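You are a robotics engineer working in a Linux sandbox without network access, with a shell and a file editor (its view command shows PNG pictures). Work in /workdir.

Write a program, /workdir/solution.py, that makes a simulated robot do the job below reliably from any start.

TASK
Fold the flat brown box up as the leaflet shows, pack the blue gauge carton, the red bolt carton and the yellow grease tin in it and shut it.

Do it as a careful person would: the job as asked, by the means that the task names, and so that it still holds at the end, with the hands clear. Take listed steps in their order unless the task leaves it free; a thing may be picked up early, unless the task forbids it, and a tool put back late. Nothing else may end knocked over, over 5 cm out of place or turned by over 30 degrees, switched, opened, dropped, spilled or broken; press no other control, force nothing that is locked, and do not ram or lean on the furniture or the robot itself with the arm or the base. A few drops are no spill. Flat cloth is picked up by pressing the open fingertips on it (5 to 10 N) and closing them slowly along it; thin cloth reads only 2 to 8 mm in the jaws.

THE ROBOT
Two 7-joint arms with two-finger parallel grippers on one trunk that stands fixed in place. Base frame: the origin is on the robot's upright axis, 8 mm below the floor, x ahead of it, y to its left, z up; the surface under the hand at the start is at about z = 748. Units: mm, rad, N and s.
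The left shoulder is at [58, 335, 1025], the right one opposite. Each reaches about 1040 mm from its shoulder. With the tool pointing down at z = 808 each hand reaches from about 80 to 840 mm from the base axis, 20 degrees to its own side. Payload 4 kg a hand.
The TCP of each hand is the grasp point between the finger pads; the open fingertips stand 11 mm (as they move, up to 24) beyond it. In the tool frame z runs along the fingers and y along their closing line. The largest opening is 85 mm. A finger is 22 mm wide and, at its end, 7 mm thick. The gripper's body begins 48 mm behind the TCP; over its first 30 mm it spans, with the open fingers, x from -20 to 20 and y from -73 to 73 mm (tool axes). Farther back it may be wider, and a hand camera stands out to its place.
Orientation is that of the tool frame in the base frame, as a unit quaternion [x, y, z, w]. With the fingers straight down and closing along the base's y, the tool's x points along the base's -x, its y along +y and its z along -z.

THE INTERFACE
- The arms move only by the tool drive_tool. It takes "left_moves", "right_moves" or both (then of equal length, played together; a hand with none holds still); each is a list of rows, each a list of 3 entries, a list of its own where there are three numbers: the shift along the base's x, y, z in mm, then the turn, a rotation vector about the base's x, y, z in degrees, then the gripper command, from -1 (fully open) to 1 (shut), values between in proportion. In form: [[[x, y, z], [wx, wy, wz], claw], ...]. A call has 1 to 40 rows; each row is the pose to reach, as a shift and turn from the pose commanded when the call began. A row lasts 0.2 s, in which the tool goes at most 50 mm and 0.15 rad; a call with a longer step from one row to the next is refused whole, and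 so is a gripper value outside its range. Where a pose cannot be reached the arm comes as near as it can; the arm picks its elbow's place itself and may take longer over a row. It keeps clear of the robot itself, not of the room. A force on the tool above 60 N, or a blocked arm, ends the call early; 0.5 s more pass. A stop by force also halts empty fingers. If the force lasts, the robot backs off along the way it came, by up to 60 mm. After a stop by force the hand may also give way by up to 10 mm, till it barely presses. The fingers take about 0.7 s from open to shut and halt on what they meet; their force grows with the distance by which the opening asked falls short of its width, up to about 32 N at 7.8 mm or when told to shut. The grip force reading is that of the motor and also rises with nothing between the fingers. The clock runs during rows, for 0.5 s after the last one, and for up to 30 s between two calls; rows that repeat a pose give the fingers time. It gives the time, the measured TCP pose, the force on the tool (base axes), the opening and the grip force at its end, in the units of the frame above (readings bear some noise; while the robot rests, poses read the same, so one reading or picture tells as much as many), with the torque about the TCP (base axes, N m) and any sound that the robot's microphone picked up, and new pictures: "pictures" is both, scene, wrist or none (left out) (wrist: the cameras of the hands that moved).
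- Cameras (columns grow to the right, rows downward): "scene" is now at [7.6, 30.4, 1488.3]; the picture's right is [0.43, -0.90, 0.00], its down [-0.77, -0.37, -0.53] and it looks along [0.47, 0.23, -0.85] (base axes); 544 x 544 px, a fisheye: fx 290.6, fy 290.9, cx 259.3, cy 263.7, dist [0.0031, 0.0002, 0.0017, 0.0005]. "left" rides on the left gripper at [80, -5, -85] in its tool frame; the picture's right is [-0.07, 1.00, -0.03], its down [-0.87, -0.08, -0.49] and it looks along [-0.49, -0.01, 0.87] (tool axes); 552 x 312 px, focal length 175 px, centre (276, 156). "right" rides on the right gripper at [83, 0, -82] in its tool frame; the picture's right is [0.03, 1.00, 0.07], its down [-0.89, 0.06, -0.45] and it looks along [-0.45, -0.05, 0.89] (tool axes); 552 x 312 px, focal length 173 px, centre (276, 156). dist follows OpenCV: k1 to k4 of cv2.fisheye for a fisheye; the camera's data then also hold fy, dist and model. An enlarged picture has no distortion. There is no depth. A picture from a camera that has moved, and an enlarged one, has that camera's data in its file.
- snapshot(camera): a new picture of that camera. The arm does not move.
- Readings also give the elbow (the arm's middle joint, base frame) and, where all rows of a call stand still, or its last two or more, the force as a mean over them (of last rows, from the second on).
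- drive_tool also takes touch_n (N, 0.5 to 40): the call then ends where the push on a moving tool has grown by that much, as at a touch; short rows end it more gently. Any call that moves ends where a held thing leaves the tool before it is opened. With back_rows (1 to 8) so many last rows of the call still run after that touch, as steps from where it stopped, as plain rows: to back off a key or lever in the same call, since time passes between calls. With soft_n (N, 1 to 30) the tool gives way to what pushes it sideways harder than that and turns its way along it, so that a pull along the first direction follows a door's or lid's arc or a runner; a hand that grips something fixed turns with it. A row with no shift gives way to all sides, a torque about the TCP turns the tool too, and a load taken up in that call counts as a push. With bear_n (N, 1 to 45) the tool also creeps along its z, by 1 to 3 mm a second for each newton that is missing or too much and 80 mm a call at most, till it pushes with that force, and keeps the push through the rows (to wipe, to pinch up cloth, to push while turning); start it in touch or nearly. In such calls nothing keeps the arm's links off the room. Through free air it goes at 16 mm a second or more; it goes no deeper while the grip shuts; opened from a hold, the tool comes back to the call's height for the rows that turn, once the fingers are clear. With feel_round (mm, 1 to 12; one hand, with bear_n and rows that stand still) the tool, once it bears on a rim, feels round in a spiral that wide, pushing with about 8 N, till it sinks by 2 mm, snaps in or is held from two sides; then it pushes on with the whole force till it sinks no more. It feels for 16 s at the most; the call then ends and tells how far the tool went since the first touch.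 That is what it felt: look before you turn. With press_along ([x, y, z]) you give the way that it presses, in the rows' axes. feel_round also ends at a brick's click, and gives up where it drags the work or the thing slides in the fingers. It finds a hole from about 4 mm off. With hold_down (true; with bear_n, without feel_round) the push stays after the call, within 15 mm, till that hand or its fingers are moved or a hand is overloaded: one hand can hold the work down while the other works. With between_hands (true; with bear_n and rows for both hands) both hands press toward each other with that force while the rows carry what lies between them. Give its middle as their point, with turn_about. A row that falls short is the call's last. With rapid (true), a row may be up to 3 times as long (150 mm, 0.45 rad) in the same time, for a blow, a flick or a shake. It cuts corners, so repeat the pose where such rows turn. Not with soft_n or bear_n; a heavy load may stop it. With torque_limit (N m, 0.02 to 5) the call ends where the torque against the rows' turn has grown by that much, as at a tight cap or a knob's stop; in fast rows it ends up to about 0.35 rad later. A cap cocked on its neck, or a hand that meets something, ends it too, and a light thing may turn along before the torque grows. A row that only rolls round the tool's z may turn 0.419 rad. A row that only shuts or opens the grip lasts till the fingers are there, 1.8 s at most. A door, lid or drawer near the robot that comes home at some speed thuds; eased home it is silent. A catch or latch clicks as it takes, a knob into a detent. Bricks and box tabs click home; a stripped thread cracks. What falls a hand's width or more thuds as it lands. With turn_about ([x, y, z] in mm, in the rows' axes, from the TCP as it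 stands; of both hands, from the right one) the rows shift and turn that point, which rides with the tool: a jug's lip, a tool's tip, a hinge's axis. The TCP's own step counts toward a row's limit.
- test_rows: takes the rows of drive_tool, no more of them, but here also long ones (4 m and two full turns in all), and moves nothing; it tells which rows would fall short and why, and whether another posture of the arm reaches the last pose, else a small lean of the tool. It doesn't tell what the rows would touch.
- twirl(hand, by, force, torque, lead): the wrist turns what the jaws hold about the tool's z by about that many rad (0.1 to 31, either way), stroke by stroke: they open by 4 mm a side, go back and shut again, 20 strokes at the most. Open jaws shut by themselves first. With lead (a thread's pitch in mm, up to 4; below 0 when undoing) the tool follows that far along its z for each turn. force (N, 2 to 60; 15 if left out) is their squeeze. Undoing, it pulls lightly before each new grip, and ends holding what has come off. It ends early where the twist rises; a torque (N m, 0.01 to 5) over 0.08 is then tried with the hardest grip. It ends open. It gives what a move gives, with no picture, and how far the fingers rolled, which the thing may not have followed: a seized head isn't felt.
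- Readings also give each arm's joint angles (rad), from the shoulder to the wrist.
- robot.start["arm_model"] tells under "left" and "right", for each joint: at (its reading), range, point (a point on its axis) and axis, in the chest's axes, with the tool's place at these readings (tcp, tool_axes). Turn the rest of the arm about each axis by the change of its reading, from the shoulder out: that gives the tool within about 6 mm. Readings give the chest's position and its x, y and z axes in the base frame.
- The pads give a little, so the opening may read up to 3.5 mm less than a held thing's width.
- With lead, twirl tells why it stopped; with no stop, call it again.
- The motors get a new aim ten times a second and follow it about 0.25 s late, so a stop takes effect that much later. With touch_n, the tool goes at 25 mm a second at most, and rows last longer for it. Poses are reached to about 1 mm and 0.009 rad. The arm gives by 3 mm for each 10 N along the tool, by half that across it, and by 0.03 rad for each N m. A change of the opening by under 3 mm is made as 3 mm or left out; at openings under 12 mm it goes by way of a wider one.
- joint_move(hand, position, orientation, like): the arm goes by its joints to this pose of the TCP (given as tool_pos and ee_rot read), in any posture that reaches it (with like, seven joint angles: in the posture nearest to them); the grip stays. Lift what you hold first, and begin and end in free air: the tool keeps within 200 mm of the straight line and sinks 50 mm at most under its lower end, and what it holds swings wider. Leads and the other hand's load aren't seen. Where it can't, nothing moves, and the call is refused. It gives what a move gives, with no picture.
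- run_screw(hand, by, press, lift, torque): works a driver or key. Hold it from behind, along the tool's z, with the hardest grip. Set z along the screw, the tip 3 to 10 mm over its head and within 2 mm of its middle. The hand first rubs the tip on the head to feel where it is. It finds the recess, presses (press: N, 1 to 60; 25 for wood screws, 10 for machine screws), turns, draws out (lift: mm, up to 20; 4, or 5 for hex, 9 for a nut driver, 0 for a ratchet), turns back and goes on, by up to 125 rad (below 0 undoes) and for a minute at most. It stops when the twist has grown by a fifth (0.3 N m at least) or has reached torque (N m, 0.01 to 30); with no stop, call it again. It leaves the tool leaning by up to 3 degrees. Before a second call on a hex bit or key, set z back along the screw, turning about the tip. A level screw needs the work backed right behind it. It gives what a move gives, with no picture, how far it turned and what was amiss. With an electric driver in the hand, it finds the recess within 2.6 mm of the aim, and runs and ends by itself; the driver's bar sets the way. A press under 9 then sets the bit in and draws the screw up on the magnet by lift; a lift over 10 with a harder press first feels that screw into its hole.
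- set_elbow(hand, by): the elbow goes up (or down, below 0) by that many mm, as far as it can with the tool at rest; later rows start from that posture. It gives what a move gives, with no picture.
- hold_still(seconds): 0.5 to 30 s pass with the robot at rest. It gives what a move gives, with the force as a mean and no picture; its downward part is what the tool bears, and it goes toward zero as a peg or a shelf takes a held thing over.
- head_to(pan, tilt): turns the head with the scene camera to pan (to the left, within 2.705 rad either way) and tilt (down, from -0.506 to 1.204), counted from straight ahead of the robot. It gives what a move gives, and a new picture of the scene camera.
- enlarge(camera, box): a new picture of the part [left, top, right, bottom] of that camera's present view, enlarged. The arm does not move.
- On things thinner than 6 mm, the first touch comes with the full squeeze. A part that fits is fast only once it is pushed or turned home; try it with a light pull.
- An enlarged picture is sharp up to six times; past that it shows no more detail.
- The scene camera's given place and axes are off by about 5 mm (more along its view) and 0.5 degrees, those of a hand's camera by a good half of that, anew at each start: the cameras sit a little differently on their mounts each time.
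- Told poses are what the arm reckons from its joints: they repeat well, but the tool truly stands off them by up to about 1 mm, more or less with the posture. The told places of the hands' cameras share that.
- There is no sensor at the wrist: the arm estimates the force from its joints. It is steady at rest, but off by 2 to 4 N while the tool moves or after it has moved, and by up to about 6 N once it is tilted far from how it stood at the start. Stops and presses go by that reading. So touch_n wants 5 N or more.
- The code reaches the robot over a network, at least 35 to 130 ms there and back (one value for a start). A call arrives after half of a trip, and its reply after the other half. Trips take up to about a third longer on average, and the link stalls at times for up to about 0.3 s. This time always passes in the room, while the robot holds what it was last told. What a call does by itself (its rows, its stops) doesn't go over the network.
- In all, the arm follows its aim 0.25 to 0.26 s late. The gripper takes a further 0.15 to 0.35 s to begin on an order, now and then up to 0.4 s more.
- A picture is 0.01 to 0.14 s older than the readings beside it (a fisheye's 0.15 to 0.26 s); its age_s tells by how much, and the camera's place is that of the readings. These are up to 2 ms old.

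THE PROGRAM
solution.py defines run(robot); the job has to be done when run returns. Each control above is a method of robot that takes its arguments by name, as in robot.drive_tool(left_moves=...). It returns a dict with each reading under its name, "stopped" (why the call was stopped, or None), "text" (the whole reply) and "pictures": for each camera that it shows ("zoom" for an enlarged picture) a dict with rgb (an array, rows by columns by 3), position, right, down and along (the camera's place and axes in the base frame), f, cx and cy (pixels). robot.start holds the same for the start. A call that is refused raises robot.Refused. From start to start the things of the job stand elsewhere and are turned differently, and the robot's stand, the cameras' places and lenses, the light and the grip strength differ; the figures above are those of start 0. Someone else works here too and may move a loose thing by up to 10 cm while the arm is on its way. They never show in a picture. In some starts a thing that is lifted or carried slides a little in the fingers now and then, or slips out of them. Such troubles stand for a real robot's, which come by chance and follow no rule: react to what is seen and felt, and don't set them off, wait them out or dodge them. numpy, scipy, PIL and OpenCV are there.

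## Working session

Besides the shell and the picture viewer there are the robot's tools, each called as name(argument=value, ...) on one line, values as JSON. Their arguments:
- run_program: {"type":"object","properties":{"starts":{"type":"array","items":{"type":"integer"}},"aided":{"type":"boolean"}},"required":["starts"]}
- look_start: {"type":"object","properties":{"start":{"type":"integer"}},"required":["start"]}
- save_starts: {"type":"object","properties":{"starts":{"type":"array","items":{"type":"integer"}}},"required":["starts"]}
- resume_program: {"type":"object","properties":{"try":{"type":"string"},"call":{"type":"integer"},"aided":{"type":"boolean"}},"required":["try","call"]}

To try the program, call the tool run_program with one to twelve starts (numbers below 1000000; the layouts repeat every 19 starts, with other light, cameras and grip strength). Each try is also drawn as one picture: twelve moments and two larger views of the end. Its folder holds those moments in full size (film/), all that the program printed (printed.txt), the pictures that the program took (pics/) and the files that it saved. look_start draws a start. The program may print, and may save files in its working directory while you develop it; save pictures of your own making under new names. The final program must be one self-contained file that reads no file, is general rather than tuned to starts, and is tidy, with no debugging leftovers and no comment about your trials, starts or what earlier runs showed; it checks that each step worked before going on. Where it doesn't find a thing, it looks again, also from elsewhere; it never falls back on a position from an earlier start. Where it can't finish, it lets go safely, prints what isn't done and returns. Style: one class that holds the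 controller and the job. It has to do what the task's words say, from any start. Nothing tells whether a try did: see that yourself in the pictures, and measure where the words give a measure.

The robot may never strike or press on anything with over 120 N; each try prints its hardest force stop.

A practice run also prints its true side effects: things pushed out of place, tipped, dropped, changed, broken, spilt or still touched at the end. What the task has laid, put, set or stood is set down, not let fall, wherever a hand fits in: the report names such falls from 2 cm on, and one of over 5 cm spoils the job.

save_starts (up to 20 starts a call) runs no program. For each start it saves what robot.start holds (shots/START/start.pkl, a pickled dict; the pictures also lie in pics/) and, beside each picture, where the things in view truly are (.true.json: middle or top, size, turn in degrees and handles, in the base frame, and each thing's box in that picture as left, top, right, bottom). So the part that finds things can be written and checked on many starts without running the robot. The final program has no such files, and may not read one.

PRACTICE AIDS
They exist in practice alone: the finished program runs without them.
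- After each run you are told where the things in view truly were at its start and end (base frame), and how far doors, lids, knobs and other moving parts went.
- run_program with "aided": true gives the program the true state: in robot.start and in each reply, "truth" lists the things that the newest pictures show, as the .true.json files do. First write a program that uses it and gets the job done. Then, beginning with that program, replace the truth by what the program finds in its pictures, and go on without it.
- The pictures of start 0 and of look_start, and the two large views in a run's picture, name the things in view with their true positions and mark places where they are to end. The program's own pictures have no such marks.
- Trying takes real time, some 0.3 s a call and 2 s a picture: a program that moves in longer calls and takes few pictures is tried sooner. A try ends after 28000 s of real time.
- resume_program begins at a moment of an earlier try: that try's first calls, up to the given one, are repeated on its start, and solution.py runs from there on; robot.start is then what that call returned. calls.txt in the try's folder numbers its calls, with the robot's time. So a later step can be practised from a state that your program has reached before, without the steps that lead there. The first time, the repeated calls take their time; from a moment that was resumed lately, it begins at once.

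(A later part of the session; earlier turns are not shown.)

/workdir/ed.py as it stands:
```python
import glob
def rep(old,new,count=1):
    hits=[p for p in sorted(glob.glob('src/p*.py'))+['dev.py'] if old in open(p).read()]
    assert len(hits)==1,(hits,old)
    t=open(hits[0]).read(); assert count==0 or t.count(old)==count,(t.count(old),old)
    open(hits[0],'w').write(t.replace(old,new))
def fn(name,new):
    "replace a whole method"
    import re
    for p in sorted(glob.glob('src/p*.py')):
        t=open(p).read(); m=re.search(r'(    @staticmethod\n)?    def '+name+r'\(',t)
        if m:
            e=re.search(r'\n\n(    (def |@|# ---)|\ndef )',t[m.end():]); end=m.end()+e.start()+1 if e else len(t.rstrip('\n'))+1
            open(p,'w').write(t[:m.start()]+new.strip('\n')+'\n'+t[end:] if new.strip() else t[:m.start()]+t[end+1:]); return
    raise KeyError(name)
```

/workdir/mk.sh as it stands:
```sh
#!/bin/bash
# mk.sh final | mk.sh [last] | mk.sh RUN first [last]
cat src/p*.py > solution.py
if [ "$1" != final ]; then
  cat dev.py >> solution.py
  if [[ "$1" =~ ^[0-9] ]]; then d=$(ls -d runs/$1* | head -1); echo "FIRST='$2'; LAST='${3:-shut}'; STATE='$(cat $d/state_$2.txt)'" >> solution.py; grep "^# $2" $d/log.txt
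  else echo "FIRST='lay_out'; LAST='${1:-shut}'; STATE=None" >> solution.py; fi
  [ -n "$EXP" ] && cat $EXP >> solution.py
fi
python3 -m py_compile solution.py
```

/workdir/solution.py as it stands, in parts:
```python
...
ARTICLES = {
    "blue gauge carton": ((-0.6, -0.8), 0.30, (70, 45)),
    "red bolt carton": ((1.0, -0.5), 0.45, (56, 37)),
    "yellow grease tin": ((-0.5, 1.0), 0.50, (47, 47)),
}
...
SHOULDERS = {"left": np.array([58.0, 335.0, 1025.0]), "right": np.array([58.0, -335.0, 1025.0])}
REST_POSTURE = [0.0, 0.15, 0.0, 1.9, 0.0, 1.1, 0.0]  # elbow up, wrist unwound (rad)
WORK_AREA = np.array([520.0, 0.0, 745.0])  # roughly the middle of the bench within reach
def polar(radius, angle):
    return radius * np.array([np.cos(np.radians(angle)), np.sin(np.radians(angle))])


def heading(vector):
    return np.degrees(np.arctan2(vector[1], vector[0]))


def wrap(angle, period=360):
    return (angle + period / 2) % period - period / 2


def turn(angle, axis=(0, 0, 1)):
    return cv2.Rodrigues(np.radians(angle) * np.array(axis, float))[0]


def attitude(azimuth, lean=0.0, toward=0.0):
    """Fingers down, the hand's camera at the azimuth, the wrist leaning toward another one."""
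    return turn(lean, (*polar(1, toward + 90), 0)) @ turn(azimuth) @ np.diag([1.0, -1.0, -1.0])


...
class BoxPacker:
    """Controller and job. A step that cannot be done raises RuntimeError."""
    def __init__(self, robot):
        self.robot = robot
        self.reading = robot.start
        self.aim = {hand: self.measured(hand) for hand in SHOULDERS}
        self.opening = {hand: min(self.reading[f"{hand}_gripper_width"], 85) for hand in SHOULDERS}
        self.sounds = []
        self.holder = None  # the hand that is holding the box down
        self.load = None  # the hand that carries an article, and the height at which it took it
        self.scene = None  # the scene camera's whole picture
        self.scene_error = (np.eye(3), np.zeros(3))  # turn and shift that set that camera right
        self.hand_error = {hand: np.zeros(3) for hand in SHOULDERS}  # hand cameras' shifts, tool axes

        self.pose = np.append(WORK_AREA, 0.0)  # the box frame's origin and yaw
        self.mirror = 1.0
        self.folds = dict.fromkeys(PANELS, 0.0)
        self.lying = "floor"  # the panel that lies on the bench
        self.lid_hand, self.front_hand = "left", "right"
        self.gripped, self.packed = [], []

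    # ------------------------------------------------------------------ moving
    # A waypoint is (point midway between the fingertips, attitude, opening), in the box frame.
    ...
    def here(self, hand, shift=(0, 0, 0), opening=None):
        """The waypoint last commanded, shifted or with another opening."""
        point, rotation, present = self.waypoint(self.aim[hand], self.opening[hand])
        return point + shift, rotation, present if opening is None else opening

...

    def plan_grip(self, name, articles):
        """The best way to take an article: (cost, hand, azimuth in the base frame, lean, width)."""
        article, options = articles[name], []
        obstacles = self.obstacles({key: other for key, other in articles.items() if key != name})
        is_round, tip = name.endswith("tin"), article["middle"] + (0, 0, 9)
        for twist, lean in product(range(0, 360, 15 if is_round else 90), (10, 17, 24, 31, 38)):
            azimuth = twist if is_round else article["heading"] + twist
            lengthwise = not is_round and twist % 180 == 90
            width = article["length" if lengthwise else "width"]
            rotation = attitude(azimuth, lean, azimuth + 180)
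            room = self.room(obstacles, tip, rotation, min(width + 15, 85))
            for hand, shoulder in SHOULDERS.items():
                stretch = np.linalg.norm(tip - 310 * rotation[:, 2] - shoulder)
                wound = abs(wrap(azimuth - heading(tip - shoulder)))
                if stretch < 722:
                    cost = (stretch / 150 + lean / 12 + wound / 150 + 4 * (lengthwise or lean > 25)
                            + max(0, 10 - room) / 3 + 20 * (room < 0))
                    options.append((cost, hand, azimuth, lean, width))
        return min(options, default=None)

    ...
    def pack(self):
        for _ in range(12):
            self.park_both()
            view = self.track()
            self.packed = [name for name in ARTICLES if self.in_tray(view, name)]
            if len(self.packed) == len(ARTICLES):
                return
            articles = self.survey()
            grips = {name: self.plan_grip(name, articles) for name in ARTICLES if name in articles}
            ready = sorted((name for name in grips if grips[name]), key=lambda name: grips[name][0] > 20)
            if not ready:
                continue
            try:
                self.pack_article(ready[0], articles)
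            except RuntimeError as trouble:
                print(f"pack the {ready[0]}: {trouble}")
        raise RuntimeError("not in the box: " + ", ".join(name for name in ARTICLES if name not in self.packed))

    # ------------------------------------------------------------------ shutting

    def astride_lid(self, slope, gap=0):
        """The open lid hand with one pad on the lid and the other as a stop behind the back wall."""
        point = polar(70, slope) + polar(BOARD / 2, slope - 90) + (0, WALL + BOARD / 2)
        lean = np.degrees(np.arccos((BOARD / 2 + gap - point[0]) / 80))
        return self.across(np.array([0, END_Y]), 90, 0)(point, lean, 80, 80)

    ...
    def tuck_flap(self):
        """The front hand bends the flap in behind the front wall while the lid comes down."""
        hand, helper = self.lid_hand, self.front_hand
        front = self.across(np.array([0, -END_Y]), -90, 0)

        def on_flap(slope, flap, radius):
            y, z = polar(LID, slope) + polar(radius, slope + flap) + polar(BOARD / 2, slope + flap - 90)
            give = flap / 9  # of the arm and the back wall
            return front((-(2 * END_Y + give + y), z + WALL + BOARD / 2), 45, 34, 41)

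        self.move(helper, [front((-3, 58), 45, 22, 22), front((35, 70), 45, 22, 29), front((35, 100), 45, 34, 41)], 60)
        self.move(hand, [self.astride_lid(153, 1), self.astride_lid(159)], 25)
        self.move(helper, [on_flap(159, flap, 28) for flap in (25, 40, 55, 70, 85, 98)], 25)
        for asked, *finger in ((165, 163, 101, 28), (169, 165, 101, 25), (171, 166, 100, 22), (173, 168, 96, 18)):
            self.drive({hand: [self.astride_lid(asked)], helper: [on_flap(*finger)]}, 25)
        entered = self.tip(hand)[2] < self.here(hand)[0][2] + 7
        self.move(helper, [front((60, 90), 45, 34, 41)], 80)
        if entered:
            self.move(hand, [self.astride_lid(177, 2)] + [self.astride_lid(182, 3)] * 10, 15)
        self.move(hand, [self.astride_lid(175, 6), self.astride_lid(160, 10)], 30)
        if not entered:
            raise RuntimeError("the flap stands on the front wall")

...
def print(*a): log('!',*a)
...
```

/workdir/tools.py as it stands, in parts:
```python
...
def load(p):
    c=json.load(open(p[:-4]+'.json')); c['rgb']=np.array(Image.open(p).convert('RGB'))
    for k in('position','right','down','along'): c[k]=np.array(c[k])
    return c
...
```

```bash
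cd /workdir && cat > e3.py <<'EOF'
from ed import *
fn('plan_grip','''
    @staticmethod
    def stretch(hand, tip, rotation):
        """From shoulder to wrist, with the fingertips at a point of the base frame; endless if out of reach."""
        arm = tip - HAND * rotation[:, 2] - SHOULDERS[hand]
        length = np.linalg.norm(arm)
        if not 255 < length < UPPER_ARM + FOREARM - 8:
            return np.inf
        dip = np.degrees(np.arccos((length ** 2 + FOREARM ** 2 - UPPER_ARM ** 2) / (2 * length * FOREARM)))
        forearm = turn(dip, (*polar(1, heading(arm) + 90), 0)) @ arm / length
        return length if forearm @ rotation[:, 2] > np.cos(np.radians(108)) else np.inf

    def plan_grip(self, name, articles):
        """The best way to take an article: (cost, hand, azimuth in the base frame, lean, width)."""
        article, options = articles[name], []
        obstacles = self.obstacles({key: other for key, other in articles.items() if key != name})
        is_round, tip = name.endswith("tin"), article["middle"] + (0, 0, 9)
        for twist, lean in product(range(0, 360, 15 if is_round else 90), (10, 17, 24, 31, 38)):
            azimuth = twist if is_round else article["heading"] + twist
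            lengthwise = not is_round and twist % 180 == 90
            width = article["length" if lengthwise else "width"]
            rotation = attitude(azimuth, lean, azimuth + 180)
            room = self.room(obstacles, tip, rotation, min(width + 15, 85))
            overhead = tip + (*(-110 * rotation[:2, 2]), 170)
            for hand, shoulder in SHOULDERS.items():
                stretch = max(self.stretch(hand, point, rotation) for point in (tip, overhead))
                wound = abs(wrap(azimuth - heading(tip - shoulder)))
                failures = sum(abs(wrap(azimuth - other)) < 40 for other in self.failed_grips[name, hand])
                if np.isfinite(stretch):
                    cost = (stretch / 150 + lean / 12 + wound / 150 + 4 * (lengthwise or lean > 25)
                            + max(0, 10 - room) / 3 + 20 * (room < 0) + failures ** 2)
                    options.append((cost, hand, azimuth, lean, width))
        return min(options, default=None)
''')
rep('''        self.gripped, self.packed = [], []
''','''        self.gripped, self.packed = [], []
        self.failed_grips = {key: [] for key in product(ARTICLES, SHOULDERS)}  # their azimuths
''')
rep('''                print(f"pack the {ready[0]}: {trouble}")
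''','''                print(f"pack the {ready[0]}: {trouble}")
                _, hand, azimuth, *_ = grips[ready[0]]
                self.failed_grips[ready[0], hand].append(azimuth)
''')
rep('''REST_POSTURE = ''','''UPPER_ARM, FOREARM, HAND = 420.0, 315.0, 320.0
REST_POSTURE = ''')
rep('''entered = self.tip(hand)[2] < self.here(hand)[0][2] + 7''','''entered = self.tip(hand)[2] < self.astride_lid(173)[0][2] + 8''')
EOF
python3 e3.py; python3 - <<'EOF'
import pickle,numpy as np
S=pickle.load(open('/workdir/shots/5/start.pkl','rb'))
P=np.array(S['arm_model']['left']['point']); print([round(np.linalg.norm(P[i]-P[j])) for i,j in((1,3),(3,5))], np.linalg.norm(P[5]-S['arm_model']['left']['tcp']))
EOF
./mk.sh 060_start17 pack; python3 -c "
import solution as s,numpy as np
b=s.BoxPacker.__new__(s.BoxPacker); print(b.astride_lid(173)[0])"
```

```text
[421, 314] 309.5002584813137
# pack call 233 t 650.0
[-2.07563630e-15  3.77022867e+01  3.99916864e+01]
```

resume_program(try="060_start17", call=233, aided=true)

```text
start 17: the program ran to its end; ended at 958 s after 152 calls; force stops 0; side effects: none; picture: runs/064_start17/film.png
truly, at the start (base frame, mm): flat brown box middle [477.0, -100.0, 748.0], turned 33.0 degrees; blue gauge carton middle [712.0, -52.0, 756.0], turned 48.0 degrees; flat brown box inside top [476.0, -99.0, 750.0], turned 33.0 degrees; red bolt carton middle [729.0, -174.0, 757.0], turned -26.0 degrees; yellow grease tin middle [646.0, 97.0, 757.0], turned -18.0 degrees; flat brown box left front ear middle [443.0, -240.0, 748.0], turned to -0.0 degrees (shut 90.0, open 0.0); flat brown box wall top middle [544.0, -202.0, 748.0], turned to -0.0 degrees (shut 90.0, open 0.0); flat brown box inner wall middle [559.0,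 -224.0, 748.0], turned to -0.0 degrees (shut 90.0, open 0.0); flat brown box front wall middle [529.0, -180.0, 748.0], turned to -0.0 degrees (shut 90.0, open 0.0); flat brown box left side middle [389.0, -159.0, 748.0], turned to 0.0 degrees (shut 90.0, open 0.0); flat brown box right front ear middle [618.0, -124.0, 748.0], turned to -0.0 degrees (shut 90.0, open 0.0); flat brown box right lid wing middle [452.0, 109.0, 748.0], turned to 0.0 degrees (shut 90.0, open 0.0); red tray middle [663.0, -392.0, 762.0], turned -94.0 degrees; flat brown box lid middle [374.0, 54.0, 748.0], turned to -0.0 degrees (shut 90.0, open 0.0); flat brown box lid flap middle [327.0, 125.0, 748.0], turned to 0.0 degrees (shut 90.0, open 0.0); flat brown box left back ear middle [337.0, -79.0, 748.0], turned to 0.0 degrees (shut 90.0, open 0.0)
truly, at the end (base frame, mm): flat brown box middle [511.0, -42.0, 748.0], turned -2.0 degrees; flat brown box inside top [511.0, -40.0, 750.0], turned -2.0 degrees; yellow grease tin middle [542.0, -67.0, 760.0], turned 25.0 degrees; yellow towel middle [495.0, 516.0, 771.0], its own corners [[518.0, 526.0, 750.0], [565.0, 580.0, 764.0], [548.0, 579.0, 806.0], [459.0, 365.0, 755.0]], 23% lying open; flat brown box wall top middle [508.0, -111.0, 796.0], turned to 80.7 degrees (shut 90.0, open 0.0); flat brown box front wall middle [507.0, -114.0, 772.0], turned to 89.5 degrees (shut 90.0, open 0.0); red tray middle [663.0, -392.0, 762.0], turned -94.0 degrees; flat brown box inner wall middle [508.0, -107.0, 773.0], turned to 98.3 degrees (shut 90.0, open 0.0); flat brown box lid flap middle [508.0, -102.0, 774.0], turned to 86.1 degrees (shut 90.0, open 0.0); orange lantern middle [636.0, -597.0, 820.0], turned -90.0 degrees; flat brown box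 left side middle [429.0, -39.0, 772.0], turned to 89.4 degrees (shut 90.0, open 0.0); flat brown box left lid wing middle [435.0, -34.0, 777.0], turned to 94.3 degrees (shut 90.0, open 0.0); flat brown box lid middle [511.0, -35.0, 794.0], turned to 93.6 degrees (shut 90.0, open 0.0); corroded battery middle [565.0, -699.0, 800.0], turned -45.0 degrees; flat brown box back wall middle [514.0, 31.0, 772.0], turned to 87.4 degrees (shut 90.0, open 0.0); flat brown box right lid wing middle [586.0, -41.0, 777.0], turned to 94.7 degrees (shut 90.0, open 0.0)
truly, parts that move: flat brown box left front ear turns from 90 (shut) to 0 (open) degrees: -0 at the start, -7.7 to 139.8 on the way, 89.6 at the end; flat brown box wall top turns from 90 (shut) to 0 (open) degrees: -0 at the start, -0 to 97.4 on the way, 80.7 at the end; flat brown box inner wall turns from 90 (shut) to 0 (open) degrees: -0 at the start, -0 to 100.4 on the way, 98.3 at the end; flat brown box front wall turns from 90 (shut) to 0 (open) degrees: -0 at the start, -0 to 90.3 on the way, 89.5 at the end; flat brown box left side turns from 90 (shut) to 0 (open) degrees: 0 at the start, 0 to 138.2 on the way, 89.4 at the end; flat brown box right front ear turns from 90 (shut) to 0 (open) degrees: -0 at the start, -6.3 to 140.1 on the way, 89.6 at the end; flat brown box right lid wing turns from 90 (shut) to 0 (open) degrees: 0 at the start, 0 to 159.1 on the way, 94.7 at the end; flat brown box lid turns from 90 (shut) to 0 (open) degrees: -0 at the start, -0.5 to 93.6 on the way, 93.6 at the end
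```

```bash
cd /workdir && grep -h "^\* grip\|^!" runs/064*/log.txt | cut -c1-160; ./mk.sh final; cp solution.py final_v1.py; wc -l solution.py
```

```text
* grip blue gauge carton ('right',[5.5,48.3,10.0,41.8])
* grip red bolt carton ('right',[5.5,334.8,10.0,35.3])
* grip yellow grease tin ('left',[14.1,240.0,31.0,39.2])
! pack the yellow grease tin: the yellow grease tin is not where it was
* grip yellow grease tin ('left',[10.1,225.0,10.0,39.2])
! TXT 353 fly left hand out of reach,approached as far as the arm can: row 5 (row 5: joint 4 at its end (1 is at the shoulder); short by 7.0 mm and 0.0 rad)
! TXT 354 fly left hand out of reach,approached as far as the arm can: row 1 (row 1: joint 4 at its end (1 is at the shoulder); short by 5.0 mm and 0.0 rad)
! TXT 377 tuck_flap stopped in row 4 (left hand): the held thing left the tool; the commanded pose is now the measured one
! The box is folded,packed and shut.
1153 solution.py
```

run_program(starts=[5])

```text
start 5: the program ran to its end; ended at 877 s after 349 calls; force stops 0; side effects: none; picture: runs/065_start5/film.png
truly, at the start (base frame, mm): flat brown box middle [443.0, 21.0, 737.0], turned -5.0 degrees; blue gauge carton middle [602.0, 150.0, 745.0], turned 166.0 degrees; flat brown box inside top [443.0, 22.0, 738.0], turned -5.0 degrees; red bolt carton middle [627.0, 244.0, 746.0], turned -40.0 degrees; yellow grease tin middle [667.0, -22.0, 746.0], turned 161.0 degrees; flat brown box lid flap middle [466.0, 290.0, 737.0], turned to 0.0 degrees (shut 90.0, open 0.0); flat brown box right lid wing middle [553.0, 200.0, 737.0], turned to 0.0 degrees (shut 90.0, open 0.0); flat brown box lid middle [459.0, 205.0, 737.0], turned to -0.0 degrees (shut 90.0, open 0.0);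 flat brown box wall top middle [433.0, -101.0, 737.0], turned to -0.0 degrees (shut 90.0, open 0.0); flat brown box front wall middle [435.0, -74.0, 737.0], turned to -0.0 degrees (shut 90.0, open 0.0); flat brown box inner wall middle [431.0, -128.0, 737.0], turned to 0.0 degrees (shut 90.0, open 0.0); flat brown box right front ear middle [540.0, -85.0, 737.0], turned to -0.0 degrees (shut 90.0, open 0.0); flat brown box right back ear middle [556.0, 106.0, 737.0], turned to 0.0 degrees (shut 90.0, open 0.0); flat brown box left lid wing middle [364.0, 216.0, 737.0], turned to 0.0 degrees (shut 90.0, open 0.0); flat brown box back wall middle [451.0, 116.0, 737.0], turned to -0.0 degrees (shut 90.0, open 0.0); flat brown box left front ear middle [330.0, -68.0, 737.0], turned to -0.0 degrees (shut 90.0, open 0.0)
truly, at the end (base frame, mm): flat brown box middle [442.0, -17.0, 737.0], turned 4.0 degrees; blue gauge carton middle [409.0, -4.0, 748.0], turned 94.0 degrees; flat brown box inside top [442.0, -16.0, 738.0], turned 4.0 degrees; red bolt carton middle [474.0, 10.0, 749.0], turned 3.0 degrees; lantern handle middle [655.0, -464.0, 882.0], turned -68.0 degrees; yellow towel middle [347.0, 560.0, 760.0], its own corners [[368.0, 573.0, 738.0], [407.0, 633.0, 752.0], [390.0, 629.0, 794.0], [333.0, 406.0, 744.0]], 23% lying open; lantern hood middle [655.0, -464.0, 837.0], turned -68.0 degrees; orange lantern middle [633.0, -473.0, 809.0], turned -68.0 degrees; flat brown box wall top middle [447.0, -86.0, 784.0], turned to 83.6 degrees (shut 90.0, open 0.0); red tray middle [659.0, -299.0, 750.0], turned -84.0 degrees; flat brown box front wall middle [447.0, -89.0, 761.0], turned to 89.4 degrees (shut 90.0, open 0.0); flat brown box inner wall middle [446.0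, -82.0, 761.0], turned to 95.5 degrees (shut 90.0, open 0.0); flat brown box lid flap middle [446.0, -77.0, 763.0], turned to 86.2 degrees (shut 90.0, open 0.0); flat brown box back wall middle [436.0, 55.0, 761.0], turned to 87.4 degrees (shut 90.0, open 0.0); flat brown box left back ear middle [381.0, 47.0, 761.0], turned to 89.5 degrees (shut 90.0, open 0.0); flat brown box right back ear middle [492.0, 55.0, 761.0], turned to 89.5 degrees (shut 90.0, open 0.0)
truly, parts that move: flat brown box lid flap turns from 90 (shut) to 0 (open) degrees: 0 at the start, -2.4 to 106.9 on the way, 86.2 at the end; flat brown box right lid wing turns from 90 (shut) to 0 (open) degrees: 0 at the start, 0 to 158.9 on the way, 94.4 at the end; flat brown box lid turns from 90 (shut) to 0 (open) degrees: -0 at the start, -0.3 to 93.5 on the way, 93.5 at the end; flat brown box wall top turns from 90 (shut) to 0 (open) degrees: -0 at the start, -0 to 98.2 on the way, 83.6 at the end; flat brown box front wall turns from 90 (shut) to 0 (open) degrees: -0 at the start, -0 to 90.5 on the way, 89.4 at the end; flat brown box inner wall turns from 90 (shut) to 0 (open) degrees: 0 at the start, 0 to 108.9 on the way, 95.5 at the end; flat brown box right front ear turns from 90 (shut) to 0 (open) degrees: -0 at the start, -7.9 to 139.3 on the way, 89.6 at the end; flat brown box right back ear turns from 90 (shut) to 0 (open) degrees: 0 at the start, -7.8 to 142.2 on the way, 89.5 at the end
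The box is folded, packed and shut.
```

View /workdir/runs/065_start5/film.png

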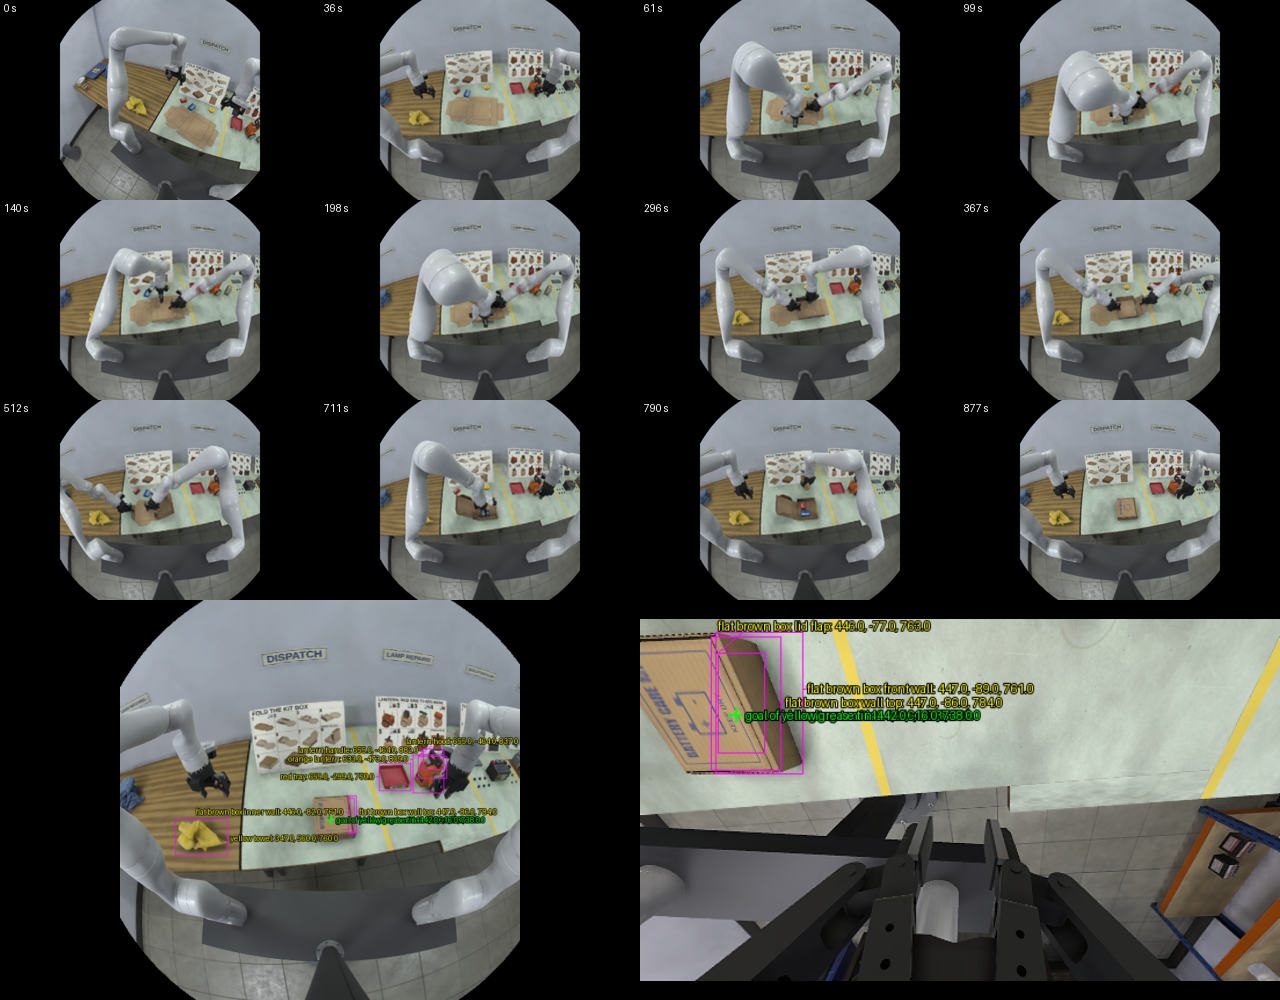

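```bash
cd /workdir && sed -n '/grip yellow/,/^# shut/p' runs/064*/log.txt | grep -v "fit \|jaws" | cut -c1-150 | head -40; ls runs/064*/pics | tail -22 | tr '\n' ' '
```

```text
* grip yellow grease tin ('left',[14.1,240.0,31.0,39.2])
  323 fly l [154.4,194.5,146.0] F [2,0,0] [2,-1,0] w 85.1    [3,67,0,25,-27,100,114]
  324 fly l [154.2,193.2,143.1] F [2,0,1] [3,0,0] w 85.1    [3,68,0,24,-27,101,114]
  325 pick_up l [130.1,142.2,49.5] F [1,-2,-1] [2,-1,0] w 85.1  LBe=84 RBe=84 B=40 box=[508,-39,748],-2,0  
* 326 yellow None
! pack the yellow grease tin: the yellow grease tin is not where it was
  327 fly l [-141.5,396.7,232.8] F [1,0,0] [1,-1,1] w 85.1    [26,8,38,109,-6,63,14]
* 328 track [0.4,-0.9,0.1] -0.3
* 329 yellow None
* 330 yellow None
* 331 yellow None
  332 fly l [120.1,190.1,189.3] F [-1,-1,0] [2,0,0] w 85.1    [36,49,47,58,-34,83,-86]
  334 fly l [-124.1,403.5,233.2] F [1,0,0] [2,0,0] w 85.1    [25,8,37,109,-6,63,13]
* 334 yellow None
  335 fly l [119.7,60.0,189.1] F [0,0,1] [2,-1,0] w 85.1    [41,56,44,41,-35,91,-102]
  337 fly l [-124.5,402.9,233.8] F [0,-1,0] [2,-2,0] w 85.1    [26,8,38,109,-6,63,14]
* 337 yellow [2.1,-2.4] [-4.2,-4.8] 
* grip yellow grease tin ('left',[10.1,225.0,10.0,39.2])
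  338 fly l [150.5,152.6,158.3] F [0,-1,3] [1,-1,-1] w 85.1    [16,58,2,36,-10,90,119]
  339 pick_up l [137.5,138.3,49.5] F [-1,0,1] [1,-1,-1] w 85.1    
* 340 yellow [-2.3,-1.1] [-3.9,-4.8] 
  341 pick_up l [133.5,139.9,33.3] F [0,-1,2] [1,-1,-1] w 53.9    
  342 pick_up l [132.4,139.8,6.3] F [1,0,2] [1,-1,-1] w 53.9    
  352 pack_article l [133.2,139.1,29.3] F [0,-1,-3] [1,-1,-1] w 42.9 19.3   
! TXT 353 fly left hand out of reach,approached as far as the arm can: row 5 (row 5: joint 4 at its end (1 is at the shoulder); short by 7.0 mm and 0.
  353 fly l [171.6,36.0,61.0] F [-1,1,0] [1,-1,0] w 42.9 19.6   [24,80,3,2,-13,100,108]
! TXT 354 fly left hand out of reach,approached as far as the arm can: row 1 (row 1: joint 4 at its end (1 is at the shoulder); short by 5.0 mm and 0.
  354 fly l [172.5,34.3,61.5] F [-1,0,-2] [1,-1,0] w 42.9 19.6   [24,80,3,1,-13,101,108]
  355 fly l [31.7,-25.4,63.3] F [0,0,1] [2,-1,0] w 42.9 19.4   [39,49,9,71,-18,55,68]
  356 set_down l [31.7,-25.8,16.6] F [-1,-1,1] [2,-1,0] w 42.9 19.0   
  357 set_down l [32.0,-25.5,6.9] F [2,-1,2] [2,-1,0] w 42.9 19.0   
  359 set_down l [31.6,-26.0,63.3] F [1,1,-1] [2,-1,0] w 49.5    
  360 fly l [-125.1,403.0,224.1] F [2,-1,2] [2,0,-1] w 49.5    [30,9,42,109,-6,64,15]
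* 362 track [0.1,-1.1,0.1] -0.3
# shut call 362 t 907.2
377_zoom.json 377_zoom.png 378_zoom.json 378_zoom.png 379_zoom.json 379_zoom.png 380_zoom.json 380_zoom.png 382_left.json 382_left.png 385_left.json 385_left.png 389_left.json 389_left.png 412_zoom.json 412_zoom.png 415_zoom.json 415_zoom.png 435_zoom.json 435_zoom.png 436_zoom.json 436_zoom.png 
```

```bash
cd /workdir && ./mk.sh
```

```text
(no output)
```

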